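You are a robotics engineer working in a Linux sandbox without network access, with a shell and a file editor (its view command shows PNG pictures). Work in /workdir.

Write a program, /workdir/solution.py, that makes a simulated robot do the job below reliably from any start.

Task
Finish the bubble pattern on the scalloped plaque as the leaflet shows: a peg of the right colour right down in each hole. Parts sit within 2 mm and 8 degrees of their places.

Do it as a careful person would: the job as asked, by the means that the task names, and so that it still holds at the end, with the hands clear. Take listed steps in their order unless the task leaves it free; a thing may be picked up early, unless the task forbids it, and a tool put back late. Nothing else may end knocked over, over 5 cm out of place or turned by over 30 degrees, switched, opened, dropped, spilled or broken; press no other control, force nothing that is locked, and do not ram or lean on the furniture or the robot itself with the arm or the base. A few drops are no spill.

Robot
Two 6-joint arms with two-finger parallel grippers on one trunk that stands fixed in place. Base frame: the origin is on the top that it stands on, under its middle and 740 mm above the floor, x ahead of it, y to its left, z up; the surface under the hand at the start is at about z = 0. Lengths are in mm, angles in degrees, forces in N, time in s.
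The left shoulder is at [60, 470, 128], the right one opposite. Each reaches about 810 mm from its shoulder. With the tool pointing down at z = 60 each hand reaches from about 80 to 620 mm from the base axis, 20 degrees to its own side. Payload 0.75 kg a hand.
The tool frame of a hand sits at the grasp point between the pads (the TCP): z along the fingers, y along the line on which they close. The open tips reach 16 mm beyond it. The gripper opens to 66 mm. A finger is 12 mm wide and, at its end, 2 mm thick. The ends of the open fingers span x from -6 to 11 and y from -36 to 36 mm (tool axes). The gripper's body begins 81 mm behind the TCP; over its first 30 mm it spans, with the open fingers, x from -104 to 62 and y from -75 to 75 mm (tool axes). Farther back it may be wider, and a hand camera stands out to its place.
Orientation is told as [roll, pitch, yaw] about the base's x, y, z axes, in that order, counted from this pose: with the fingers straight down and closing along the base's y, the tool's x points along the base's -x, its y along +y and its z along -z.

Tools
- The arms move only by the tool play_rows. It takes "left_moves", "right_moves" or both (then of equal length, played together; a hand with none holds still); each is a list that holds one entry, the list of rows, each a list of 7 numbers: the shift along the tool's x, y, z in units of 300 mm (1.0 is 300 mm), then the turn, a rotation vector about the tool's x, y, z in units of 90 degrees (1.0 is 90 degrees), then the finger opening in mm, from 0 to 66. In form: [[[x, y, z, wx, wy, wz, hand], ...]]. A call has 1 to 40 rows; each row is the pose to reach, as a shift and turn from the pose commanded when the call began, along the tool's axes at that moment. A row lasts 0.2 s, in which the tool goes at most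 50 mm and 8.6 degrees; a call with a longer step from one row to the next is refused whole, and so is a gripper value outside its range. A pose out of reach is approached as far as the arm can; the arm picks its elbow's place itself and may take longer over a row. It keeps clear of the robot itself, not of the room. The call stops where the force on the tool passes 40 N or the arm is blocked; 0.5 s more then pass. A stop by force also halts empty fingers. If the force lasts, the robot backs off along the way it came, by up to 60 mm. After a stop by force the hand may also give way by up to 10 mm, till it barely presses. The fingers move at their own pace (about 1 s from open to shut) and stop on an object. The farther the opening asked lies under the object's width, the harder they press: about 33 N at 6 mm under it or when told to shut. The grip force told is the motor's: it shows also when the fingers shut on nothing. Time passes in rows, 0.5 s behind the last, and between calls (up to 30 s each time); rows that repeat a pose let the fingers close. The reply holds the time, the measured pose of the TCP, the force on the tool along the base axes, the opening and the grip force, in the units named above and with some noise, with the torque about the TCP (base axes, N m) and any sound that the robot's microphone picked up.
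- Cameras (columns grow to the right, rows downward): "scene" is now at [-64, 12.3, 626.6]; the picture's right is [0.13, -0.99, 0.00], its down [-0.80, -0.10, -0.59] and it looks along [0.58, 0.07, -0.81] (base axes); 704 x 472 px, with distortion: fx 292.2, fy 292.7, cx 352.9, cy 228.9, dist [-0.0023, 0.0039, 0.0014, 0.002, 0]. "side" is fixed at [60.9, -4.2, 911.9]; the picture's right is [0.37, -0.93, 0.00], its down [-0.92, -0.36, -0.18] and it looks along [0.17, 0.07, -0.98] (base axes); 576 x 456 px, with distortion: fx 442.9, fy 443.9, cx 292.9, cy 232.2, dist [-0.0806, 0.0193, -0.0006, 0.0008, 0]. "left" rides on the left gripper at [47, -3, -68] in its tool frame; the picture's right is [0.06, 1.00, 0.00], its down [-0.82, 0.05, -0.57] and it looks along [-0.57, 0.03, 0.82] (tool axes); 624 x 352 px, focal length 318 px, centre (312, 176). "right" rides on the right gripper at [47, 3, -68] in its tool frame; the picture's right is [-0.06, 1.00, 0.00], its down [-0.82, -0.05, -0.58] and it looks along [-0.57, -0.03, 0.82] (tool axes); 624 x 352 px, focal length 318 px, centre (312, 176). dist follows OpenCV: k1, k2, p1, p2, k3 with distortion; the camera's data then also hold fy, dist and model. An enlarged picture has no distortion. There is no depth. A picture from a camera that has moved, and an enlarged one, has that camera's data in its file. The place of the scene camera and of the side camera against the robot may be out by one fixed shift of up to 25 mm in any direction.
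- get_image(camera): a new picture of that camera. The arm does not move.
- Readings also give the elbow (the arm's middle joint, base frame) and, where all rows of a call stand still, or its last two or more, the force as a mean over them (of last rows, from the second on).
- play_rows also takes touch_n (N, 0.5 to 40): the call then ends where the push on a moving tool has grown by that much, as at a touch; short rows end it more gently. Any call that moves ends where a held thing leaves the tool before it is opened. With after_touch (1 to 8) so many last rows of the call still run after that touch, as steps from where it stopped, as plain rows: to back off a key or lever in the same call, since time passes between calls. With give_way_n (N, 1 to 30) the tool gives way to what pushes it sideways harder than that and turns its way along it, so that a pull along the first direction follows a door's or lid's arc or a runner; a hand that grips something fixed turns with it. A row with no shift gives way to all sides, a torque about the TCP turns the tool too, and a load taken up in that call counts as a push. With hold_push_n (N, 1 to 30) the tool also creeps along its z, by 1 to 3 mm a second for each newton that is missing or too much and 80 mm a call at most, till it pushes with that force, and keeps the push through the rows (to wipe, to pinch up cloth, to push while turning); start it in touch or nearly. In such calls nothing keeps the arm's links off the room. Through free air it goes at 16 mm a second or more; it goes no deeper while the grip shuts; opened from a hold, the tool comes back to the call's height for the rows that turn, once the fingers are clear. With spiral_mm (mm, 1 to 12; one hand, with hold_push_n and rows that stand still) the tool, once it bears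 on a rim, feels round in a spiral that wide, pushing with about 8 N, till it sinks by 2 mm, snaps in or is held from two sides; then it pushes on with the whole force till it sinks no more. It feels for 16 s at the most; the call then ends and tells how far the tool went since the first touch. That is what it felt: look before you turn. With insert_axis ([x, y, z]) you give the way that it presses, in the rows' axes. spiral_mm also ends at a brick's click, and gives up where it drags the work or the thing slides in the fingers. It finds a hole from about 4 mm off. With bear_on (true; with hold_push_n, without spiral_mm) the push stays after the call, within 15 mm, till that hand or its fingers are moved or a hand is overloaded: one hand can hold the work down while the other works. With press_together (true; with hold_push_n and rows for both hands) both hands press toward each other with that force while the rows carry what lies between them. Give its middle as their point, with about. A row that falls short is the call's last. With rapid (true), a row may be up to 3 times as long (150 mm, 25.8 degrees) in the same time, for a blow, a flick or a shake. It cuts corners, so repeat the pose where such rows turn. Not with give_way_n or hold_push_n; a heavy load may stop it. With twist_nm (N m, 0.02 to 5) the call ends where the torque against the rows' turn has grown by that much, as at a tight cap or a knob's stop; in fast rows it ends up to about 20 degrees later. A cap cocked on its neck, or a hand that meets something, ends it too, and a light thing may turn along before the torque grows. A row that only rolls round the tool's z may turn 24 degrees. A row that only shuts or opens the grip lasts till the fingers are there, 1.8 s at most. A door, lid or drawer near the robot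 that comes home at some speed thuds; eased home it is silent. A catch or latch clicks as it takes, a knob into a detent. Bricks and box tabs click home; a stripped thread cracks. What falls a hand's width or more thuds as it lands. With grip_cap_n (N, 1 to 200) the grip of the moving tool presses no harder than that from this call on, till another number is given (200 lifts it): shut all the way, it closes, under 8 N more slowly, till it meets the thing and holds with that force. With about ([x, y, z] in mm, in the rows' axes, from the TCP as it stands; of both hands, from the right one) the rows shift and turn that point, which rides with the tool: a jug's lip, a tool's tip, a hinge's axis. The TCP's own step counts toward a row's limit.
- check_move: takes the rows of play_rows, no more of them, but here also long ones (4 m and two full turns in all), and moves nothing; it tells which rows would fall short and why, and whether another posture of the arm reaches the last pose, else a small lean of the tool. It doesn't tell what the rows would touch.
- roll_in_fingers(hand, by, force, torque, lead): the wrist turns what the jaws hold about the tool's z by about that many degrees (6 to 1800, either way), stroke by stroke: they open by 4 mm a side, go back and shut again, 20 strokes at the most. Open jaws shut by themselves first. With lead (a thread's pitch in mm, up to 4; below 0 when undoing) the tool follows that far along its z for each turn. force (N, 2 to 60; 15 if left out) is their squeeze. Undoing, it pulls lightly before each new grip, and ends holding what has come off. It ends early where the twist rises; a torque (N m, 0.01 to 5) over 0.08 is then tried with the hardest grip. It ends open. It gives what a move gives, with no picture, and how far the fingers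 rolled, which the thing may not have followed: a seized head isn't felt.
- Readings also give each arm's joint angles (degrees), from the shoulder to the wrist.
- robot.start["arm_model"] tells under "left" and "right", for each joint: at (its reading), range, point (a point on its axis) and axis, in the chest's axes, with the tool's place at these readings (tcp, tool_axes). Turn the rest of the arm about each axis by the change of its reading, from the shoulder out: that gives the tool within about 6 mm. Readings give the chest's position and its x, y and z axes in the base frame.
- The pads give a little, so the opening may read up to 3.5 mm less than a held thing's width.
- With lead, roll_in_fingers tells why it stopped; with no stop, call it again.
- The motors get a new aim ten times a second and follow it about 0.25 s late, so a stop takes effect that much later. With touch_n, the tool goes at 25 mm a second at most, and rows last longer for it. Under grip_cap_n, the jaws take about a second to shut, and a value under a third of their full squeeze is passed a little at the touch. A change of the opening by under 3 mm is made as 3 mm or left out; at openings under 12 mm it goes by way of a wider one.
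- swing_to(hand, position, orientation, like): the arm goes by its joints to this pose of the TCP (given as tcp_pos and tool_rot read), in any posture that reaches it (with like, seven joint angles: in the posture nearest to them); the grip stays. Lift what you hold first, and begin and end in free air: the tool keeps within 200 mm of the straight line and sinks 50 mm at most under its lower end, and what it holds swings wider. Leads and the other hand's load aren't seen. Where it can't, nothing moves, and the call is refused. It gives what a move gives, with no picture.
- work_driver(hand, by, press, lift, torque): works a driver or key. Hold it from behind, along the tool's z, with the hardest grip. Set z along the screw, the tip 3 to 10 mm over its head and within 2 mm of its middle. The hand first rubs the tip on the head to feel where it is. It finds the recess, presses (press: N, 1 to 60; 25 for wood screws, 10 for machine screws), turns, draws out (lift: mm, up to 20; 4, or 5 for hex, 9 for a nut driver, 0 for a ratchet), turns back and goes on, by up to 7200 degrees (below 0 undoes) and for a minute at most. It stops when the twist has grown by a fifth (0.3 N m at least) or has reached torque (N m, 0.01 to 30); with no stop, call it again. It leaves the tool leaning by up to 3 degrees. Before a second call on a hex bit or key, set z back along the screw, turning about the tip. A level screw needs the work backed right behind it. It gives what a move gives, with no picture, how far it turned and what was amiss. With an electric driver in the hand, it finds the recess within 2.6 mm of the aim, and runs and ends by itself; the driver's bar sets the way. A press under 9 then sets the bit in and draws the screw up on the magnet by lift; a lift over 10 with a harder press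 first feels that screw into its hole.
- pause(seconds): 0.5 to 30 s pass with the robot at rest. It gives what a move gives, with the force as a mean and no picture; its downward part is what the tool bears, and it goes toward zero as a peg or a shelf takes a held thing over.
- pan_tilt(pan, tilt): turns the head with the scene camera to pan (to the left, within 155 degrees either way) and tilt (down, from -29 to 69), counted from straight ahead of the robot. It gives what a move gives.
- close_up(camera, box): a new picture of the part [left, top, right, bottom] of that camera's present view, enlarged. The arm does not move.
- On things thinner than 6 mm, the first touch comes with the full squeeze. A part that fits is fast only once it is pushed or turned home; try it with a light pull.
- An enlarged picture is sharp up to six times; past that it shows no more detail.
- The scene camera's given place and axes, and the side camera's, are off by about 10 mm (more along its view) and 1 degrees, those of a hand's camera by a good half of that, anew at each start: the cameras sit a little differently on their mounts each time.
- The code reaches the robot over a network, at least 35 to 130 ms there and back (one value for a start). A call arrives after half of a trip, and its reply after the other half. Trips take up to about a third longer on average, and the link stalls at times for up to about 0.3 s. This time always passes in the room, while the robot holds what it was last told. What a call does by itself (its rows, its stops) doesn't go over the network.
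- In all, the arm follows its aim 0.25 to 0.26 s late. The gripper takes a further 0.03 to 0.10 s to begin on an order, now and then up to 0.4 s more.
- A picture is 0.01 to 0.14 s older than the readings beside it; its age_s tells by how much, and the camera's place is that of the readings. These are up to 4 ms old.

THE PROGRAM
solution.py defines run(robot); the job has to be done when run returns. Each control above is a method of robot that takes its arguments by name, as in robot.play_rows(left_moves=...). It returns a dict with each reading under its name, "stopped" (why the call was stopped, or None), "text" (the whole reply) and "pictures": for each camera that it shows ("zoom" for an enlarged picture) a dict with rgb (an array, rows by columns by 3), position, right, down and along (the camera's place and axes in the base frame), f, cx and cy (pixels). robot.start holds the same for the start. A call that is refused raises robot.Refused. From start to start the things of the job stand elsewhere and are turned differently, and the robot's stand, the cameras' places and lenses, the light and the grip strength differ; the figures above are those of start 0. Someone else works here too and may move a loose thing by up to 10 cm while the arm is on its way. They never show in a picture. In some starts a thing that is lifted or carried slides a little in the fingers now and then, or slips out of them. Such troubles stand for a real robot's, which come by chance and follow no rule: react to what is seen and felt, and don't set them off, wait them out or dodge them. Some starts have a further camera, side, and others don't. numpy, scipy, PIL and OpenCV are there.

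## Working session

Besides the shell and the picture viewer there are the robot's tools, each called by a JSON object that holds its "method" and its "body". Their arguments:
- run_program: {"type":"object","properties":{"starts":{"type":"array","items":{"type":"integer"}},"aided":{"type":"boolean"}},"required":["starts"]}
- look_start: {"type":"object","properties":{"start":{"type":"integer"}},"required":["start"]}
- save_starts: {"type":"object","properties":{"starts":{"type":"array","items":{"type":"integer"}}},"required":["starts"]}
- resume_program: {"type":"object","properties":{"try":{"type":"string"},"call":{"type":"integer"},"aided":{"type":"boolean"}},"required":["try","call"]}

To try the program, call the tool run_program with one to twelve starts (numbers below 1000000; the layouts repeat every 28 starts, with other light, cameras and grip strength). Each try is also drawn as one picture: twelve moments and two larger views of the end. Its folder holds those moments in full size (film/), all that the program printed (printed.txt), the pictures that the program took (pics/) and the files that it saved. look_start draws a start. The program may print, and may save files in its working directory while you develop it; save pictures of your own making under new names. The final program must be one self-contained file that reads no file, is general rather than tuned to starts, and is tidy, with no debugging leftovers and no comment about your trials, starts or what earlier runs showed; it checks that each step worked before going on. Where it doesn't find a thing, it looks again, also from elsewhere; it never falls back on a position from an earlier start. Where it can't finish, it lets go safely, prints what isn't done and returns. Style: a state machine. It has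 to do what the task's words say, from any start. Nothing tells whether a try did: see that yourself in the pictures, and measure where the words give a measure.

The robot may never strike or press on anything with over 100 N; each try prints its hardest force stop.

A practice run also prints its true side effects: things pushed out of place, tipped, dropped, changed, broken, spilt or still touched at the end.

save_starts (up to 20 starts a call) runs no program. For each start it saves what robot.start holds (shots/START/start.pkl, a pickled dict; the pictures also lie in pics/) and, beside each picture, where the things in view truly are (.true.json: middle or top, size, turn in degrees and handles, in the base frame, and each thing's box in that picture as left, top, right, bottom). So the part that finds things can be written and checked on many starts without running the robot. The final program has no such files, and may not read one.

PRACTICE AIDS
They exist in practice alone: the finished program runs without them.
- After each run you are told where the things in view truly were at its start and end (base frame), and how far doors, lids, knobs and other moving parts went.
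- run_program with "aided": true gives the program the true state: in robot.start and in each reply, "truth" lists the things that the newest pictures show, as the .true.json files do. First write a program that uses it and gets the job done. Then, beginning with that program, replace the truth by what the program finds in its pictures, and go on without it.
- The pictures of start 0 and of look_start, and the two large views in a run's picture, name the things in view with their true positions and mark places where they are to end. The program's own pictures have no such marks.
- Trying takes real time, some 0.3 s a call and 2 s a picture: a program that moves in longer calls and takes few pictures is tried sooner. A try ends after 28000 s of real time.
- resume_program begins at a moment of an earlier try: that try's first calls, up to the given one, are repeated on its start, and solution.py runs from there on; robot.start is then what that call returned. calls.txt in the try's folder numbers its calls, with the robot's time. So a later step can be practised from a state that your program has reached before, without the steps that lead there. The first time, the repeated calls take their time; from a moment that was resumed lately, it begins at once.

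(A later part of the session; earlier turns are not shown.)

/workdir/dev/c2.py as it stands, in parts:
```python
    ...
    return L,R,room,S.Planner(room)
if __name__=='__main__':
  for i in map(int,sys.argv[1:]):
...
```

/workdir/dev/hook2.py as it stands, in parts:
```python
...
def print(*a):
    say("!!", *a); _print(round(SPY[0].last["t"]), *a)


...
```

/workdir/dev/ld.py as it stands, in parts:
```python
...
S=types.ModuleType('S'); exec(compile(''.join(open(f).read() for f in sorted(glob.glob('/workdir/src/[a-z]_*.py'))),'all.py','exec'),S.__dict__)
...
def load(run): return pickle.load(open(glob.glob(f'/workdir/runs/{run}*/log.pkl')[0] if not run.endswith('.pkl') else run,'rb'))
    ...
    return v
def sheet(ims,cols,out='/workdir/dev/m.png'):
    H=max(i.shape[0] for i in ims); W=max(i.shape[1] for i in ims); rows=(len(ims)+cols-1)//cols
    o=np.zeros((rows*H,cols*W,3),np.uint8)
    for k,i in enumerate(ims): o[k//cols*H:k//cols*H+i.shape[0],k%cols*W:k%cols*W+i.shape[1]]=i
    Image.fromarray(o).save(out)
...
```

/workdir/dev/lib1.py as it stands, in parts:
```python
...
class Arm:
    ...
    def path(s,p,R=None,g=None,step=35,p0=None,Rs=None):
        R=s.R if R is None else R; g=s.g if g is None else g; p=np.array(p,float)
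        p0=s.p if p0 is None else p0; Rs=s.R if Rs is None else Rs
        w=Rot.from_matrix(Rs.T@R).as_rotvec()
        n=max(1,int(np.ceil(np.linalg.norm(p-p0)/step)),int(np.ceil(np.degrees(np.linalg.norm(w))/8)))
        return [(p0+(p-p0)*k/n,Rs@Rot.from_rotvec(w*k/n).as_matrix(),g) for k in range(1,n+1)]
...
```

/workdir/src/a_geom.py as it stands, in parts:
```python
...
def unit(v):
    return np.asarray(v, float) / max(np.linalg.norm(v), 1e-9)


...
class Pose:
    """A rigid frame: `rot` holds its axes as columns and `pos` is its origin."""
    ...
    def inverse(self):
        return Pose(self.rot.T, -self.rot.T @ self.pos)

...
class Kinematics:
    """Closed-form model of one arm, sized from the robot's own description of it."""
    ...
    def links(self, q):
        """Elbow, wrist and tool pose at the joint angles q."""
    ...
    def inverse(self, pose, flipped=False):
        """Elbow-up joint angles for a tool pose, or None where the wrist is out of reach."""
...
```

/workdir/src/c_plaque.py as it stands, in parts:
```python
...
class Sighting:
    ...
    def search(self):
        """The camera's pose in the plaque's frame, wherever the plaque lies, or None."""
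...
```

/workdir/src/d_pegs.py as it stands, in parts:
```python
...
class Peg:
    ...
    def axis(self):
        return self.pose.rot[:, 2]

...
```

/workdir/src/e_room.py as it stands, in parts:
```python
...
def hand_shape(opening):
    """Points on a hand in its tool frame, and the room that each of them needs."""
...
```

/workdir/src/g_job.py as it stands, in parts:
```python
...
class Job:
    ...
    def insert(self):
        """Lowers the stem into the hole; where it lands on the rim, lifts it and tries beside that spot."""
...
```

```bash
cd /workdir && cat > dev/m1.py <<'EOF'
import sys; sys.path.insert(0,'/workdir/dev')
from ld import *
import re, collections
from scipy.optimize import least_squares
D=load('023'); M=pickle.load(open('runs/023_start1/map.pkl','rb'))
K={s:S.Kinematics(D['start'],s) for s in('left','right')}
C={'body':[], 'arm':[]}; F={'body':[], 'arm':[]}; cnt=collections.Counter()
for d in M:
    a,b=S.Pose(*d['a']),S.Pose(*d['b']); t=d['text']
    m=re.search(r'short: row 2 \(row 2: ([^;]*); short by ([\d.]+) mm',t)
    cnt[(d['kind'],m.group(1) if m else t[:45])]+=1
    if m and 'would meet' in m.group(1):
        p=S.Pose(a.rot,b.pos+S.unit(a.pos-b.pos)*float(m.group(2))); q=K[d['side']].inverse(p)
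        if q is not None: C['body' if 'body' in m.group(1) else 'arm' if 'other' in m.group(1) else 'body'].append((d['side'],q,d['other'],m.group(1)))
    elif 'every row' in t:
        F[d['kind']].append((d['side'],K[d['side']].inverse(b),d['other']))
if __name__=='__main__':
    for k,v in cnt.items(): print(v,k)
    import matplotlib; matplotlib.use('Agg'); import matplotlib.pyplot as plt
    # for trial points on the base axis, the least distance to tool-axis segment etc.
    rows=[]
    for s,q,o,w in C['body']:
        e,wr,t=K[s].links(q); rows.append([*t.pos,*wr])
    R=np.array(rows); fig,ax=plt.subplots(1,2,figsize=(14,7))
    for r in R: ax[0].plot([r[0],r[3]],[r[1],r[4]],'-',lw=.4); ax[1].plot([np.hypot(r[0],r[1]),np.hypot(r[3],r[4])],[r[2],r[5]],'-',lw=.4)
    ax[0].plot(R[:,0],R[:,1],'k.'); ax[0].axis('equal'); ax[1].axis('equal'); plt.savefig('dev/m.png',dpi=80)
EOF
python3 dev/m1.py
```

```text
344 ('body', "the arm would meet the robot's body")
8 ('body', 'every row is in reach')
6 ('body', 'right hand would fall short: row 1, 2 (row 1:')
2 ('body', 'left hand would fall short: row 1, 2 (row 1: ')
164 ('arm', 'the arm would meet the other arm')
103 ('arm', 'every row is in reach')
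1 ('arm', "the arm can't take that pose from this posture")
2 ('arm', 'right hand would fall short: row 1, 2 (row 1:')Traceback (most recent call last):
  File "/workdir/dev/m1.py", line 19, in <module>
    import matplotlib; matplotlib.use('Agg'); import matplotlib.pyplot as plt
    ^^^^^^^^^^^^^^^^^
ModuleNotFoundError: No module named 'matplotlib'
```

```bash
cd /workdir && cat > dev/m2.py <<'EOF'
from m1 import *
def seg(P,a,b):
    t=np.clip((P-a)@(b-a)/((b-a)@(b-a)),0,1); return np.linalg.norm(P-a-t[...,None]*(b-a),axis=-1)
L=[K[s].links(q) for s,q,o,w in C['body']]
Rm=np.array([t.rot for e,w,t in L]); Pm=np.array([t.pos for e,w,t in L]); E=np.array([e for e,w,t in L]); W=np.array([w for e,w,t in L])
u=np.linspace(0,1,12)[:,None]
def cap(a,b): return np.einsum('nij,kj->nki',Rm,a+(b-a)*u)+Pm[:,None]
def model(x):
    A,B=x[:3]*[1,0,1],x[3:6]*[1,0,1]
    parts=[seg(cap(x[6+7*k:9+7*k],x[9+7*k:12+7*k]),A,B).min(1)-x[12+7*k] for k in range(N)]
    parts.append(seg(E[:,None]+(W-E)[:,None]*u,A,B).min(1)-x[-1])
    return np.array(parts)
rng=np.random.default_rng(0)
for N,init in ((1,[[0,0,0,0,0,-200,100]]),(2,[[0,0,0,0,0,-80,80],[0,0,-80,0,0,-200,100]]),(3,[[0,0,0,0,0,-80,80],[0,0,-80,0,0,-200,100],[-80,0,-100,50,0,-100,90]]),(4,[[0,0,0,0,0,-80,80],[0,0,-80,0,0,-200,100],[-80,0,-100,50,0,-100,90],[0,-60,-90,0,60,-90,80]])):
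    best=None
    for tr in range(5):
        x0=np.r_[0,0,0,-20*tr,0,300,np.ravel(init),90]+rng.normal(0,3,7+7*N)
        f=least_squares(lambda x:np.r_[model(x).min(0),(x-x0)/100],x0,loss='soft_l1',f_scale=2,max_nfev=60)
        if best is None or f.cost<best.cost: best=f
    r=model(best.x).min(0); print(N,'rms',r.std().round(1),np.percentile(r,[1,10,50,90,99]).round(1),'body',best.x[:6].round(),'fore',best.x[-1].round(),np.bincount(model(best.x).argmin(0))); print(best.x[6:-1].reshape(-1,7).round())
EOF
cd dev && python3 m2.py
```

```text
Traceback (most recent call last):
  File "/workdir/dev/m2.py", line 1, in <module>
    from m1 import *
  File "/workdir/dev/m1.py", line 5, in <module>
    D=load('023'); M=pickle.load(open('runs/023_start1/map.pkl','rb'))
                                 ~~~~^^^^^^^^^^^^^^^^^^^^^^^^^^^^^^^^
FileNotFoundError: [Errno 2] No such file or directory: 'runs/023_start1/map.pkl'
```

```bash
cd /workdir && python3 dev/m2.py
```

```text
1 rms 14.4 [-43.5 -19.5   0.2  14.8  23.2] body [ 34.   2.  14. -87.   4. 295.] fore 42.0 [340   4]
[[  -4.    6.  -58.  -39.   -9. -104.   86.]]
2 rms 9.1 [-19.9  -9.9   0.   13.   22.5] body [ 36.  -1.  10. -84.   3. 310.] fore 45.0 [237 102   5]
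[[   2.  -44.  -44.    2.   38.  -44.   58.]
 [ -87.   -2. -107.   41.   29. -183.   50.]]
3 rms 8.0 [-19.5  -8.   -0.1   9.6  25.2] body [ 41.  -2.   2. -93.  -1. 332.] fore 44.0 [175 111  54   4]
[[   0.   28.  -17.    2.  -54.  -61.   51.]
 [ -88.   -3. -108.   -1.   46. -108.   48.]
 [  92.  -26.  -51.   -5.  174. -120.    9.]]
4 rms 6.5 [-16.7  -6.1  -0.2   8.8  19.1] body [  56.   -3.  -49. -108.    2.  397.] fore 47.0 [ 66 116  30 124   8]
[[ -27.  -85.  177.   36.  162.  -80.   12.]
 [   5.  -27.  -15.  -93.    1. -118.   44.]
 [ -69.    1. -101.   50.    3.  -87.   33.]
 [  -1.  -51.  -80.   -3.   49.  -77.   52.]]
```

View /workdir/runs/023_start1/film.png

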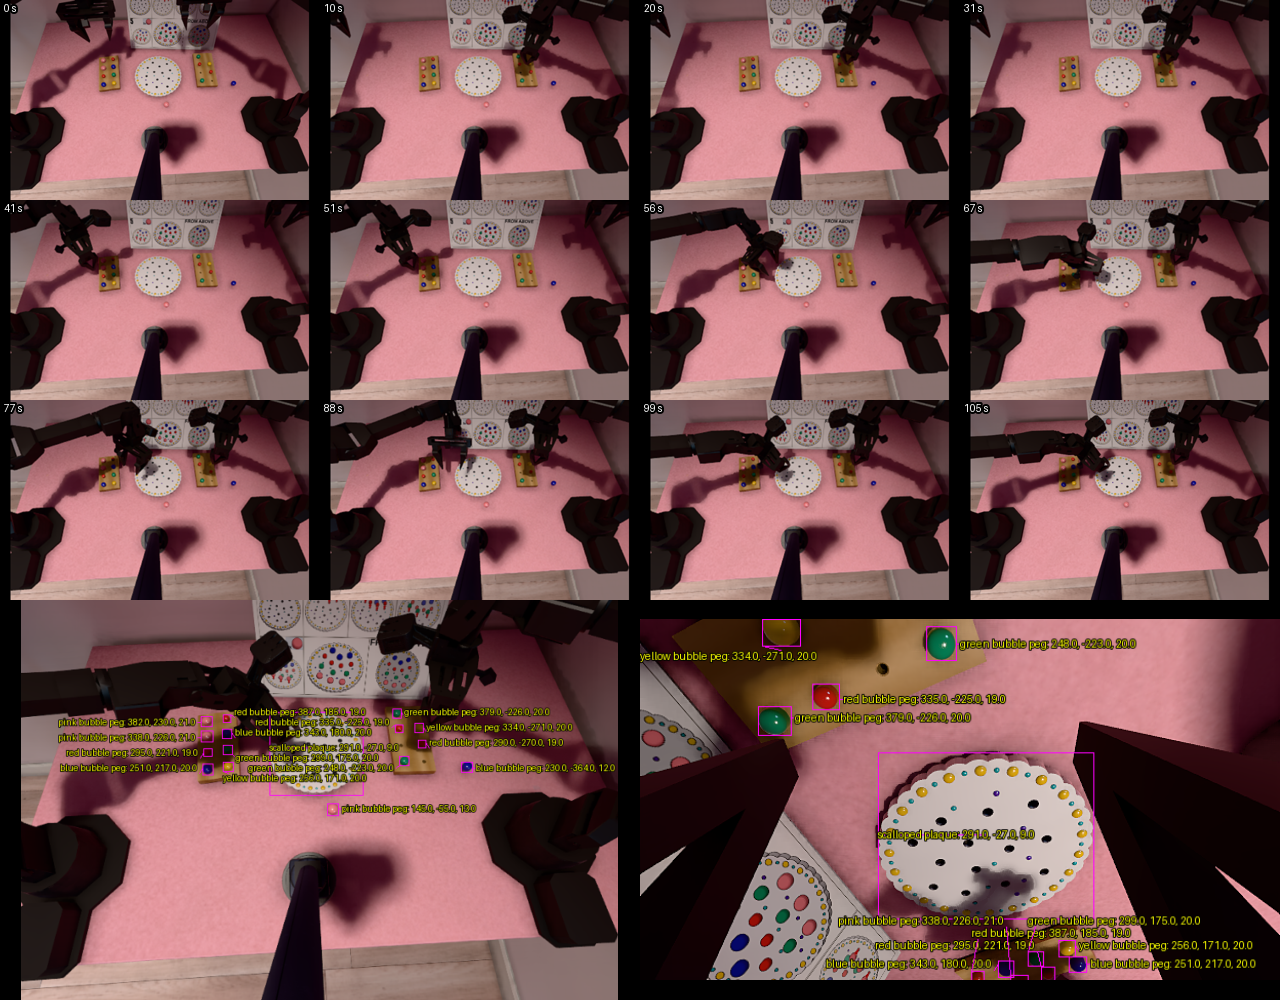

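```bash
cd /workdir && cat > dev/m3.py <<'EOF'
from m1 import *
def seg(P,a,b):
    t=np.clip((P-a)@(b-a)/((b-a)@(b-a)),0,1); return np.linalg.norm(P-a-t[...,None]*(b-a),axis=-1)
L=[K[s].links(q) for s,q,o,w in C['body']]
pts,pads=S.hand_shape(66)
u=np.linspace(0,1,9)[:,None]
P=np.array([np.vstack([t@pts,e+(w-e)*u]) for e,w,t in L]); pad=np.r_[pads,[35]*9]
def model(x):
    return np.array([(seg(P,np.array([x[0+5*k],0,x[1+5*k]]),np.array([x[2+5*k],0,x[3+5*k]]))-pad).min(1)-x[4+5*k] for k in range(len(x)//5)])
rng=np.random.default_rng(0)
for init in ([0,0,-160,700,32],[0,0,-160,700,32,0,0,0,100,40],[0,0,0,130,32,0,130,-60,600,40],[0,0,0,130,32,0,130,-60,600,40,0,0,0,20,50]):
    best=None
    for tr in range(4):
        x0=np.array(init)+rng.normal(0,5,len(init))
        f=least_squares(lambda x:np.r_[model(x).min(0),(x-x0)/100],x0,loss='soft_l1',f_scale=2,max_nfev=60)
        if best is None or f.cost<best.cost: best=f
    r=model(best.x).min(0); print('rms',r.std().round(1),np.percentile(r,[1,10,50,90,99]).round(1),best.x.reshape(-1,5).round(),np.bincount(model(best.x).argmin(0)))
x=best.x; d=np.min([(seg(P,np.array([x[0+5*k],0,x[1+5*k]]),np.array([x[2+5*k],0,x[3+5*k]]))-pad)-x[4+5*k] for k in range(len(x)//5)],0)
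allp=np.vstack([pts,[[0,0,-999]]*9])
for j in np.unique(d.argmin(1)):
    m=d.argmin(1)==j
    if m.sum()>3: print(allp[j],m.sum(),np.percentile(d.min(1)[m],[5,50,95]).round(),'z',np.percentile(P[m,j,2],[5,50,95]).round())
EOF
python3 dev/m3.py
```

```text
rms 10.2 [-32.3  -9.7  -0.1  12.1  29.2] [[  42.   26. -240.  666.   11.]] [344]
rms 7.8 [-30.2  -8.5   0.2   7.6  14.5] [[  43.   10. -223.  679.    8.]
 [   5.   30.   -4.   44.   51.]] [225 119]
rms 8.5 [-27.6  -8.2  -0.1  10.   25.6] [[  46.   38.  -50.  170.   12.]
 [  24.  130. -194.  531.    2.]] [163 181]
rms 7.3 [-18.1  -7.8   0.    9.   16.1] [[  32.   20.  -49.  250.    9.]
 [ -31.  125. -153.  571.   -6.]
 [ -13.   -3.   -1.   32.   55.]] [220  19 105]
[ -2.  -33.   15.7] 10 [-12.  -0.   4.] z [40. 56. 79.]
[-2.  33.  15.7] 5 [ 0.  2. 10.] z [ 37.  57. 121.]
[ -2.  -35.   15.7] 8 [-5.  4. 10.] z [ 31.  72. 148.]
[-2.  35.  15.7] 8 [-5.  8. 12.] z [ 48.  86. 157.]
[  8.  -33.   15.7] 6 [-4.  1.  6.] z [35. 70. 80.]
[  8.  -35.   15.7] 10 [-2.  3. 13.] z [ 30.  76. 113.]
[ 8.  35.  15.7] 10 [-4.  7. 15.] z [ 41.  77. 184.]
[ 14.    46.56 -10.  ] 5 [0. 1. 2.] z [41. 56. 61.]
[-17.5   51.06 -20.  ] 4 [-2.  0.  4.] z [48. 53. 65.]
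[-24.    57.81 -35.  ] 6 [-4. -0.  2.] z [59. 62. 74.]
[ 23.    57.81 -35.  ] 4 [-4. -1.  9.] z [ 61.  63. 228.]
[-30.    64.56 -50.  ] 5 [-2.  5.  9.] z [ 73. 132. 173.]
[-25. -78. -72.] 14 [-9. -3.  4.] z [ 66. 140. 256.]
[ -25.  -78. -110.] 10 [-5.  1.  6.] z [151. 193. 242.]
[-25.  78. -72.] 16 [-5. -0. 13.] z [ 69. 148. 266.]
[ -25.   78. -110.] 6 [-7. -3.  8.] z [156. 173. 277.]
[ 25. -78. -72.] 7 [-6. -0.  4.] z [ 80. 150. 239.]
[  25.  -78. -110.] 7 [-5. -1.  2.] z [140. 197. 270.]
[ 25.  78. -72.] 15 [-9. -2.  6.] z [117. 164. 263.]
[  25.   78. -110.] 4 [-6. -4.  1.] z [146. 195. 224.]
[ 45. -28. -62.] 10 [-10.  -6.  -0.] z [102. 190. 264.]
[ 45.  28. -62.] 5 [-14.  -7.  11.] z [158. 165. 200.]
[ 60. -28. -80.] 5 [-14.  -8.   1.] z [111. 166. 219.]
[ 60.   0. -80.] 10 [-1.  1. 12.] z [122. 152. 209.]
[ 60.  28. -80.] 7 [-12.  -5.   7.] z [ 92. 151. 215.]
[  60.  -28. -110.] 4 [-12. -10.  -9.] z [146. 187. 211.]
[  60.   28. -110.] 5 [-6. -6. 15.] z [143. 185. 296.]
[-60. -28. -80.] 6 [-6. -0. 11.] z [139. 178. 195.]
[-60.  28. -80.] 5 [-10.  -7.  -1.] z [118. 154. 200.]
[-90. -28. -83.] 6 [-7. -4. 22.] z [137. 203. 310.]
[-90.  28. -83.] 9 [-10.  -4.   3.] z [ 86. 136. 244.]
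[-112.  -28. -122.] 18 [-5.  1.  6.] z [118. 187. 238.]
[-112.    0. -122.] 11 [2. 5. 9.] z [141. 171. 223.]
[-112.   28. -122.] 14 [-2.  2.  9.] z [126. 192. 283.]
[   0.    0. -200.] 5 [-18. -11.  -7.] z [237. 262. 277.]
[   0.    0. -245.] 10 [-39. -15.  -4.] z [230. 290. 423.]
```

```bash
cd /workdir; wc -l src/*.py dev/*.py; cat dev/mk.sh; cat dev/ed.py; cat dev/hook2.py
```

```text
   182 src/a_geom.py
   183 src/b_arm.py
   163 src/c_plaque.py
   292 src/d_pegs.py
   176 src/e_room.py
   135 src/f_plan.py
   445 src/g_job.py
    13 dev/a1.py
    30 dev/a10.py
    12 dev/a2.py
    15 dev/a3.py
    47 dev/a4.py
    38 dev/a5.py
    30 dev/a6.py
     9 dev/a7.py
    13 dev/a8.py
    19 dev/a9.py
    19 dev/b1.py
    31 dev/b2.py
    12 dev/b3.py
    22 dev/b4.py
    25 dev/b5.py
    24 dev/b6.py
    17 dev/b7.py
    17 dev/b8.py
    33 dev/b9.py
   166 dev/b_arm_old.py
    14 dev/c1.py
    41 dev/c2.py
    16 dev/c3.py
    15 dev/c4.py
    21 dev/c5.py
    32 dev/c6.py
    30 dev/e1.py
    40 dev/e2.py
     4 dev/e3.py
    53 dev/e4.py
    23 dev/e5.py
    51 dev/e6.py
     4 dev/ed.py
    88 dev/exp_common.py
    40 dev/hook.py
   152 dev/hook2.py
    35 dev/kin.py
    46 dev/ld.py
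    38 dev/lib0.py
    87 dev/lib1.py
    13 dev/m.py
    26 dev/m1.py
    20 dev/m2.py
    22 dev/m3.py
    15 dev/mont.py
    11 dev/p1.py
    15 dev/p2.py
    14 dev/p3.py
    19 dev/p4.py
    18 dev/t.py
    13 dev/t1.py
     8 dev/tr.py
    31 dev/vis0.py
    49 dev/x_map.py
  3272 total
#!/bin/bash
# usage: mk.sh [clean | experiment.py]
cd /workdir
if [ "$1" = clean ]; then cat src/[a-g]_*.py > solution.py; else cat src/[a-g]_*.py dev/hook2.py $1 > solution.py; fi
python3 -c "import ast;ast.parse(open('solution.py').read())"; python3 -m pyflakes solution.py 2>/dev/null | head
def sub(f,a,b,c=1):
    f='/workdir/src/'+f; s=open(f).read(); assert s.count(a)>=1,(f,a); open(f,'w').write(s.replace(a,b) if c==0 else s.replace(a,b,c))
def between(f,a,b,new):
    f='/workdir/src/'+f; s=open(f).read(); i=s.index(a); j=s.index(b,i) if b else len(s); open(f,'w').write(s[:i]+new+s[j:])


# ---------------------------------------------------------------- development hooks
import pickle as _pickle, traceback as _tb, time as _time
np.set_printoptions(precision=1, suppress=True, linewidth=200)
LOG, NOTES, OUT, TRUTH = [], [], [], {}
_print = print


def say(*a):
    OUT.append(" ".join(str(x) for x in a))


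def print(*a):
    say("!!", *a); _print(round(SPY[0].last["t"]), *a)


class Spy:
    def __init__(self, robot):
        self._r = robot
        self.start, self.Refused = robot.start, robot.Refused
        self.last = robot.start

    def __getattr__(self, name):
        f = getattr(self._r, name)

        def call(**kw):
            r = f(**kw)
            d = {k: v for k, v in r.items() if k != "pictures"}
            d["pictures"] = {k: {a: b for a, b in v.items() if a != "rgb"} for k, v in r.get("pictures", {}).items()}
            for k, v in r.get("pictures", {}).items():
                d["pictures"][k]["png"] = cv2.imencode(".png", np.ascontiguousarray(v["rgb"]))[1]
            d["call"], d["args"] = name, kw
            LOG.append(d)
            if "t" in r:
                self.last = r
            if r.get("stopped"):
                say("   STOP", len(LOG) - 1, r["stopped"])
            for l in r["text"].split("\n"):
                if "heard" in l or "sound" in l or "out of reach" in l or "short" in l: say("   TEXT", len(LOG) - 1, l[:200])
            return r
        return call


SPY = []


def pp(p):
    return None if p is None else (p.rot.copy(), p.pos.copy())


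def pg(p):
    return None if p is None else (p.colour, p.pose.rot.copy(), p.pose.pos.copy())


def note(tag, **kw):
    NOTES.append(dict(tag=tag, at=len(LOG), **kw))


def true_near(colour, p):
    T = [t for d in LOG[-3:] for t in d.get("truth", []) if t["name"].startswith(colour)]
    if not T: return ""
    t = min(T[::-1], key=lambda t: np.linalg.norm(np.array(t["centre"]) - p))
    return f"[true {t['centre']} tilt {t['tilt']}]"


def tilt(p):
    return f"tilt {angle_between(p.axis, UP):.0f}@{bearing(p.axis):.0f}"


_View = View.__init__
def _vi(self, picture):
    _View(self, picture); self.index = len(LOG) - 1
View.__init__ = _vi
_Patch = Patch.__init__
def _pi(self, view, target):
    _Patch(self, view, target); self.source = (view.index, pp(view.pose), np.array(target, float))
Patch.__init__ = _pi

_identify = Room.identify
def _id(self, colour, patches):
    peg, sure = _identify(self, colour, patches)
    note("identify", colour=colour, patches=[p.source for p in patches], peg=pg(peg), sure=sure, plaque=pp(self.plaque), holders=[(pp(f), h) for f, h in self.holders])
    say("   identify", len(NOTES) - 1, len(patches), sure, *(("None",) if peg is None else (peg.middle, tilt(peg), true_near(colour, peg.middle))))
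    return peg, sure
Room.identify = _id

_locate = locate
def locate(peg, view, level=None):
    seen, clear = _locate(peg, view, level)
    note("locate", peg=pg(peg), seen=pg(seen), view=(view.index, pp(view.pose)), level=level, clear=clear, state=STATE[0])
    if STATE[0] != "survey": say("   locate", len(NOTES) - 1, "shift", seen.middle - peg.middle, f"clear {clear:.2f}", true_near(peg.colour, peg.middle) if STATE[0] != "pick" else "")
    return seen, clear

_orientations = orientations
def orientations(peg, patches, within=180.0):
    found = _orientations(peg, patches, within)
    note("orient", peg=pg(peg), patches=[p.source for p in patches], within=within, found=[(s, pg(p)) for s, p in found], state=STATE[0])
    say("   orient", len(NOTES) - 1, *[f"{s:.0f}:{tilt(p)} z{p.middle[2]:.0f}" for s, p in sorted(found, key=lambda f: -f[0])[:3]])
    return found

_fit_arms = fit_arms
def fit_arms(shots, plaque):
    plaque, miss = _fit_arms(shots, plaque)
    say("   calib", [sum(a.side == s for a, _ in shots) for s in ("left", "right")], f"rms {miss:.2f}", plaque.pos, *[f"{a.zero_error}{a.mount_error}" for a in dict.fromkeys(a for a, _ in shots)])
    return plaque, miss

def _sight(name):
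    f = getattr(Sighting, name)
    def g(self, *a):
        camera = f(self, *a)
        note("plaque", view=(self.view.index, pp(self.view.pose)), expected=pp(a[0] if a else None), camera=pp(camera), state=STATE[0])
        if STATE[0] != "calibrate" or camera is None: say("   plaque", len(NOTES) - 1, name, len(self.pixels), "spots", None if camera is None else (len(self.marks), int(INNER[self.marks].sum()), (self.view.pose @ camera.inverse()).pos, round(angle_between((self.view.pose @ camera.inverse()).rot[:, 2], UP), 1)))
        return camera
    setattr(Sighting, name, g)
_sight("search"); _sight("confirm")

_move = Arm.move
def _mv(self, *poses, **kw):
    _move(self, *poses, **kw)
    if STATE[0] in ("pick", "insert", "hand_over"):
        e = (self.tool @ TIPS - poses[-1] @ TIPS) @ rot_z(self.radial(self.tool.pos))
        say("     move", len(LOG) - 1, f"z {(poses[-1] @ TIPS)[2]:.1f} miss", e, "F", np.array(self.robot.last[self.side + "_wrist_force"]), "w", self.width)
Arm.move = _mv

STATE = [""]
def _wrap(name):
    f = getattr(Job, name)
    def g(self):
        STATE[0] = name; t0 = _time.process_time()
        say(f"{name.upper()} call {len(LOG)} t {self.robot.last['t']:.0f}", self.arm.side, *((self.peg.colour, self.peg.middle) if name in ("measure",) else ()),
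            *(("held", self.held.pos, self.held.rot[:, 2] * 57.3, "hole", self.hole) if self.held is not None else ()))
        out = f(self)
        if name in ("survey", "search"): say("   filled", sorted(self.room.filled), "loose", [(p.colour[:2], *p.middle.round().astype(int).tolist()) for p in self.room.loose], "holders", len(self.room.holders), "leaflet", self.room.leaflet and self.room.leaflet.pos)
        if name == "measure" and out is State.PICK: say("   grasp", "stem" if self.by_stem else "head", f"lean {angle_between(self.grasp.rot[:, 2], -self.peg.axis):.0f}", self.arm.solve(self.grasp).round())
        return out
    setattr(Job, name, g)
for _s in State:
    _wrap(_s.name.lower())


def run(robot):
    SPY.append(Spy(robot))
    job = Job(SPY[0])
    try:
        globals().get("drive", Job.run)(job)
    except Exception:
        print(_tb.format_exc())
    T = SPY[0].last
    _print("pecks", sum(l.startswith("INSERT") for l in OUT), "inspect", sum(l.startswith("INSPECT") for l in OUT), "cpu", round(_time.process_time()), "pics", sum(bool(d["pictures"]) for d in LOG))
    open("trace.txt", "w").write("\n".join(OUT))
    _pickle.dump({"start": robot.start, "log": LOG, "notes": NOTES}, open("log.pkl", "wb"))
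```

```bash
cd /workdir; cat src/a_geom.py src/b_arm.py
```

```text
import copy
import enum
import functools
import itertools

import cv2
import numpy as np
from scipy import ndimage
from scipy.optimize import least_squares
from scipy.spatial.distance import cdist
from scipy.spatial.transform import Rotation

# ---------------------------------------------------------------- geometry

UP = np.array([0.0, 0.0, 1.0])
TOOL_DOWN = np.diag([-1.0, 1.0, -1.0])
TIPS = np.array([0.0, 0.0, 16.0])


def unit(v):
    return np.asarray(v, float) / max(np.linalg.norm(v), 1e-9)


def rot_y(deg):
    c, s = np.cos(np.radians(deg)), np.sin(np.radians(deg))
    return np.array([[c, 0, s], [0, 1, 0], [-s, 0, c]])


def rot_z(deg):
    c, s = np.cos(np.radians(deg)), np.sin(np.radians(deg))
    return np.array([[c, -s, 0], [s, c, 0], [0, 0, 1]])


def rot_vec(deg):
    """Rotation matrix of a rotation vector given in degrees."""
    return cv2.Rodrigues(np.radians(np.asarray(deg, float)))[0]


def vec_of(rot):
    """Rotation vector, in degrees, of a rotation matrix."""
    return Rotation.from_matrix(rot).as_rotvec(degrees=True)


def wrap(deg):
    return (deg + 180.0) % 360.0 - 180.0


def bearing(v):
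    return float(np.degrees(np.arctan2(v[1], v[0])))


def angle_between(a, b):
    return float(np.degrees(np.arccos(np.clip(unit(a) @ unit(b), -1, 1))))


def tool_axes(heading, lean=0.0):
    """Tool pointing down with its camera looking along `heading`; `lean` swings the tips that way."""
    return rot_z(heading) @ rot_y(-lean) @ TOOL_DOWN


class Pose:
    """A rigid frame: `rot` holds its axes as columns and `pos` is its origin."""

    def __init__(self, rot, pos):
        self.rot, self.pos = np.asarray(rot, float), np.asarray(pos, float)

    def __matmul__(self, other):
        if isinstance(other, Pose):
            return Pose(self.rot @ other.rot, self.rot @ other.pos + self.pos)
        return np.asarray(other, float) @ self.rot.T + self.pos

    def inverse(self):
        return Pose(self.rot.T, -self.rot.T @ self.pos)

    def shifted(self, by):
        return Pose(self.rot, self.pos + by)

    def nudged(self, step):
        """The frame turned by step[:3] (degrees) and shifted by step[3:], both in its own axes."""
        return self @ Pose(rot_vec(step[:3]), step[3:])

    def towards(self, other, part):
        turn = vec_of(self.rot.T @ other.rot)
        return Pose(self.rot @ rot_vec(turn * part), self.pos + (other.pos - self.pos) * part)


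class View:
    """A picture with its pinhole camera."""

    def __init__(self, picture):
        self.rgb = picture["rgb"]
        self.focal = np.array([picture["f"], picture.get("fy", picture["f"])], float)
        self.centre = np.array([picture["cx"], picture["cy"]], float) - 0.5
        axes = np.array([picture["right"], picture["down"], picture["along"]], float).T
        self.told = Pose(Rotation.from_matrix(axes).as_matrix(), picture["position"])
        self.pose = self.told

    def project(self, points, pose=None):
        pose = pose or self.pose
        local = (np.asarray(points, float) - pose.pos) @ pose.rot
        return local[..., :2] / np.maximum(local[..., 2:], 1.0) * self.focal + self.centre

    def depth(self, points, pose=None):
        pose = pose or self.pose
        return (np.asarray(points, float) - pose.pos) @ pose.rot[:, 2]

    def rays(self, pixels, pose=None):
        flat = (np.asarray(pixels, float) - self.centre) / self.focal
        return np.concatenate([flat, np.ones_like(flat[..., :1])], -1) @ (pose or self.pose).rot.T

    def on_level(self, pixels, z, pose=None):
        pose = pose or self.pose
        rays = self.rays(pixels, pose)
        return pose.pos + rays * ((z - pose.pos[2]) / np.minimum(rays[..., 2:], -1e-3))

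    def shows(self, pixels, margin=0):
        height, width = self.rgb.shape[:2]
        u, v = pixels[..., 0], pixels[..., 1]
        return (u >= margin) & (u <= width - 1 - margin) & (v >= margin) & (v <= height - 1 - margin)


def box_round(middle, half, size):
    """A box with the picture's proportions that holds the given half sizes and lies within the picture."""
    size = np.array(size, float)
    half = size * np.clip(np.max(half / size), 1 / 12, 1 / 2)
    middle = np.clip(middle, half, size - half)
    return np.r_[middle - half, middle + half].clip(0, np.tile(size, 2)).tolist()


class Kinematics:
    """Closed-form model of one arm, sized from the robot's own description of it."""

    def __init__(self, start, side):
        model = start["arm_model"][side]
        used = [0, 1, 3, 4, 5, 6]
        points, at = np.array(model["point"])[used], np.array(model["at"])[used]
        mirror = float(np.sign(model["axis"][0][2]))
        self.signs = np.array([mirror, 1, 1, mirror, 1, mirror])
        self.limits = np.array(model["range"], float)[used]
        self.shoulder = points[1] + UP * start["chest position"][2]
        upper = rot_z(-mirror * at[0]) @ (points[2] - points[1])
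        self.upper = np.linalg.norm(upper)
        self.crank = np.degrees(np.arctan2(upper[0], upper[2])) - at[1]
        self.fore = np.linalg.norm(points[4] - points[2])
        self.hand = np.linalg.norm(np.array(model["tcp"]) - points[4])

    def links(self, q):
        """Elbow, wrist and tool pose at the joint angles q."""
        a = q * self.signs
        waist = rot_z(a[0])
        elbow = self.shoulder + waist @ rot_y(a[1] + self.crank)[:, 2] * self.upper
        fore = waist @ rot_y(a[1] + a[2])
        wrist = elbow + fore[:, 2] * self.fore
        tool = fore @ rot_z(a[3]) @ rot_y(a[4]) @ rot_z(a[5])
        return elbow, wrist, Pose(tool, wrist + tool[:, 2] * self.hand)

    def forward(self, q):
        return self.links(q)[2]

    def inverse(self, pose, flipped=False):
        """Elbow-up joint angles for a tool pose, or None where the wrist is out of reach."""
        reach = pose.pos - pose.rot[:, 2] * self.hand - self.shoulder
        span = np.linalg.norm(reach)
        bend = (span ** 2 - self.upper ** 2 - self.fore ** 2) / (2 * self.upper * self.fore)
        if abs(bend) > 1:
            return None
        bend = np.arccos(bend)
        rise = np.arctan2(np.hypot(*reach[:2]), reach[2])
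        rise -= np.arctan2(self.fore * np.sin(bend), self.upper + self.fore * np.cos(bend))
        waist, rise, bend = bearing(reach), np.degrees(rise), np.degrees(bend)
        rest = (rot_z(waist) @ rot_y(rise + bend)).T @ pose.rot
        way = -1.0 if flipped else 1.0
        pitch = way * np.degrees(np.arccos(np.clip(rest[2, 2], -1, 1)))
        roll = bearing(way * rest[:2, 2])
        spin = bearing((-way * rest[2, 0], way * rest[2, 1]))
        return np.array([waist, rise - self.crank, bend + self.crank, roll, pitch, spin]) * self.signs

    def jacobian(self, q):
        """Shift (mm) and turn (degrees) of the tool for one degree at each joint."""
        here = self.forward(q)
        moved = [self.forward(q + step * 0.01) for step in np.eye(6)]
        return np.array([np.r_[m.pos - here.pos, vec_of(m.rot @ here.rot.T)] for m in moved]).T / 0.01


# ---------------------------------------------------------------- arms

class Trouble(Exception):
    """A step did not go as planned."""


class Arm:
    """One arm, steered in true poses: it allows for its joints' zero errors, sag and friction."""

    STILL = np.array([0.03, 0.03, 0.04, 0.10, 0.10, 0.30])
    LOW = np.array([-175.0, -60.0, 18.0, -150.0, 14.0, -172.0])
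    HIGH = np.array([175.0, 95.0, 155.0, 150.0, 123.0, 172.0])
    ELBOW_ROOM = {"left": 200.0, "right": 45.0}

    def __init__(self, robot, side):
        self.robot, self.side = robot, side
        self.kin = Kinematics(robot.start, side)
        self.outward = float(np.sign(self.kin.shoulder[1]))
        self.low = np.maximum(self.LOW, self.kin.limits[:, 0] + 3)
        self.high = np.minimum(self.HIGH, self.kin.limits[:, 1] - 3)
        self.zero_error, self.mount_error = np.zeros(6), np.zeros(6)
        self.bias, self.drag, self.heading = np.zeros(6), np.zeros(6), np.zeros(6)
        self.opening, self.partner = 66.0, None
        self.read(robot.start)
        self.lens = View(robot.start["pictures"][side])
        self.mount = self.kin.forward(self.joints).inverse() @ self.lens.told
        self.aim, self.aim_known = self.kin.forward(self.joints), False

    def read(self, reply):
        """Takes the joint angles from a reply, sharpened by its finer reading of the tool."""
        q = np.delete(np.array(reply[self.side + "_joint angles"], float), 2)
        rot = Rotation.from_euler("xyz", reply[self.side + "_tool_rot"], degrees=True).as_matrix() @ TOOL_DOWN
        model = self.kin.forward(q)
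        gap = np.r_[reply[self.side + "_tcp_pos"] - model.pos, vec_of(rot @ model.rot.T)]
        weight = np.repeat([10.0, 16.0], 3)
        system = np.vstack([self.kin.jacobian(q) * weight[:, None], np.eye(6) * 25.0])
        self.joints = q + np.linalg.lstsq(system, np.r_[gap * weight, np.zeros(6)], rcond=None)[0]
        self.width = reply[self.side + "_gripper_width"]

    def pose_at(self, q):
        return self.kin.forward(q + self.zero_error)

    @property
    def tool(self):
        return self.pose_at(self.joints)

    def radial(self, point):
        """The bearing of a point from this arm's shoulder."""
        return bearing(point - self.kin.shoulder)

    def solve(self, pose):
        """Joint readings at which the tool truly has this pose and the elbow is clear of the wall, or None."""
        q = self.kin.inverse(pose)
        if q is None:
            return None
        q = q - self.zero_error
        behind = self.kin.upper * np.sin(np.radians(-q[1])) * np.sin(np.radians(q[0]))
        return q if (q > self.low).all() and (q < self.high).all() and behind < self.ELBOW_ROOM[self.side] else None

    def joints_for(self, pose):
        q = self.solve(pose)
        if q is None:
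            raise Trouble(f"the {self.side} arm cannot reach {pose.pos.round()}")
        return q

    def lag(self, q, heading):
        """How far past their command the joints come to rest at q when they arrive going the given ways."""
        elbow, wrist, tool = self.kin.links(q)
        middles = np.array([self.kin.shoulder + elbow, elbow + wrist, wrist + tool.pos]) / 2
        load = np.linalg.norm((middles - self.kin.shoulder)[:, :2], axis=1).sum() / 400 - 2
        sag = np.array([0, 1.1 + 0.545 * load, 0.5, 0, 0, 0]) + self.bias
        friction = np.array([0.23, 0.7 + 0.245 * load, 0.45, 0.05, 0.1, 0.2]) + self.drag
        return sag - friction * heading

    def lead(self, q, heading):
        return self.kin.forward(q - self.lag(q, heading))

    def learn(self, heading, moved):
        """Refines sag and friction from where the joints that moved have come to rest."""
        commanded = self.kin.inverse(self.aim)
        if commanded is not None and self.aim_known:
            miss = 0.22 * np.clip(self.joints - commanded - self.lag(self.joints, heading), -1, 1) * moved
            self.bias, self.drag = np.clip(self.bias + miss, -3, 3), np.clip(self.drag - miss * heading, -0.6, 1)

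    def play(self, commands, **options):
        """Sends commanded poses as rows; tells whether all of them were carried out."""
        for first in range(0, len(commands), 40):
            part = commands[first:first + 40]
            steps = [self.aim.inverse() @ pose for pose in part]
            rows = [[*(step.pos / 300), *(vec_of(step.rot) / 90), self.opening] for step in steps]
            reply = self.robot.play_rows(**{self.side + "_moves": [np.array(rows, float).tolist()]}, **options)
            self.read(reply)
            self.aim = part[-1]
            if reply["stopped"] or "out of reach" in reply["text"]:
                self.aim, self.aim_known = self.kin.forward(self.joints), False
                return False
        return True

    def stride(self, start, end):
        """Length of a move between two postures, roughly in mm."""
        a, b = self.pose_at(start), self.pose_at(end)
        return max(np.linalg.norm(b @ TIPS - a @ TIPS), 3 * np.abs(end - start).max())

    def waypoints(self, corners, pace):
        """Postures between the corners, at most `pace` apart and ever closer toward the end."""
        lengths = [self.stride(a, b) for a, b in zip(corners, corners[1:])]
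        for index, (start, end, length) in enumerate(zip(corners, corners[1:], lengths)):
            done, beyond = 0.0, sum(lengths[index + 1:])
            while (done := done + min(pace, 0.45 * (length - done + beyond) + 0.8)) < length:
                yield start + (end - start) * done / length
            yield end

    def follow(self, postures, pace=25.0, free=True):
        """Moves evenly through the postures, `pace` mm to a row; `free` says that nothing will be touched."""
        commands, heading, last, before = [self.aim], self.heading.copy(), self.joints, self.joints
        for q in self.waypoints([self.joints, *postures], pace):
            going = np.abs(q - last) > self.STILL
            heading, last = np.where(going, np.sign(q - last), heading), np.where(going, q, last)
            commands += in_rows(commands[-1], self.lead(last, heading))
        if not self.play(commands[1:]):
            raise Trouble(f"the {self.side} arm was stopped on its way")
        if free:
            self.learn(heading, np.abs(self.joints - before) > 2 * self.STILL)
        self.heading = heading

    def move(self, *poses, **options):
        self.follow([self.joints_for(pose) for pose in poses], **options)

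    def swing(self, q):
        """Goes to a posture in free air by the joints, which also makes the commanded pose known."""
        self.heading = np.sign(q - self.joints)
        aim = self.lead(q, self.heading)
        angles = Rotation.from_matrix(aim.rot @ TOOL_DOWN).as_euler("xyz", degrees=True)
        reply = self.robot.swing_to(hand=self.side, position=aim.pos.tolist(), orientation=angles.tolist(),
                                    like=np.insert(q, 2, 0.0).tolist())
        self.read(reply)
        self.aim, self.aim_known = aim, not reply["stopped"]
        if reply["stopped"]:
            self.aim = self.kin.forward(self.joints)
            raise Trouble(f"the {self.side} arm was stopped on its way")

    def grip(self, opening, rows=2):
        self.opening = float(opening)
        self.play([self.aim] * rows)

    def funnel(self, goal, point, distance, back=UP):
        """The goal drawn back along `back`, on a slant along which no joint stands still or reverses."""
        across = rot_z(self.radial(point))[:, 1]
        turn = rot_vec(-0.25 * distance * across)
        return Pose(turn @ goal.rot, point + turn @ (goal.pos - point) + distance * (back + 0.2 * self.outward * across))

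    def camera_pose(self, q, zero_error, mount_error):
        return self.kin.forward(q + zero_error) @ self.mount.nudged(mount_error)

    @property
    def camera(self):
        return self.camera_pose(self.joints, self.zero_error, self.mount_error)

    def look(self, box=None):
        if box is None:
            view = View(self.robot.get_image(camera=self.side)["pictures"][self.side])
        else:
            view = View(self.robot.close_up(camera=self.side, box=box)["pictures"]["zoom"])
        view.joints, view.pose = self.joints, self.camera
        return view

    def look_at(self, point, radius=30.0):
        """An enlarged picture of what lies within `radius` of a point."""
        half = radius * self.lens.focal / max(self.lens.depth(point, self.camera), 40.0)
        return self.look(box_round(self.lens.project(point, self.camera), half, self.lens.rgb.shape[1::-1]))

    def facing(self, point, rot, distance):
        """The tool pose with these axes in which the camera looks straight at a point."""
        return Pose(rot, point - rot @ (self.mount.nudged(self.mount_error) @ (UP * distance)))


def in_rows(start, end):
    """Poses from start to end in steps that one row may take."""
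    turn = np.linalg.norm(vec_of(start.rot.T @ end.rot))
    count = int(max(np.linalg.norm(end.pos - start.pos) / 48.0, turn / 8.4)) + 1
    return [start.towards(end, index / count) for index in range(1, count + 1)]
```

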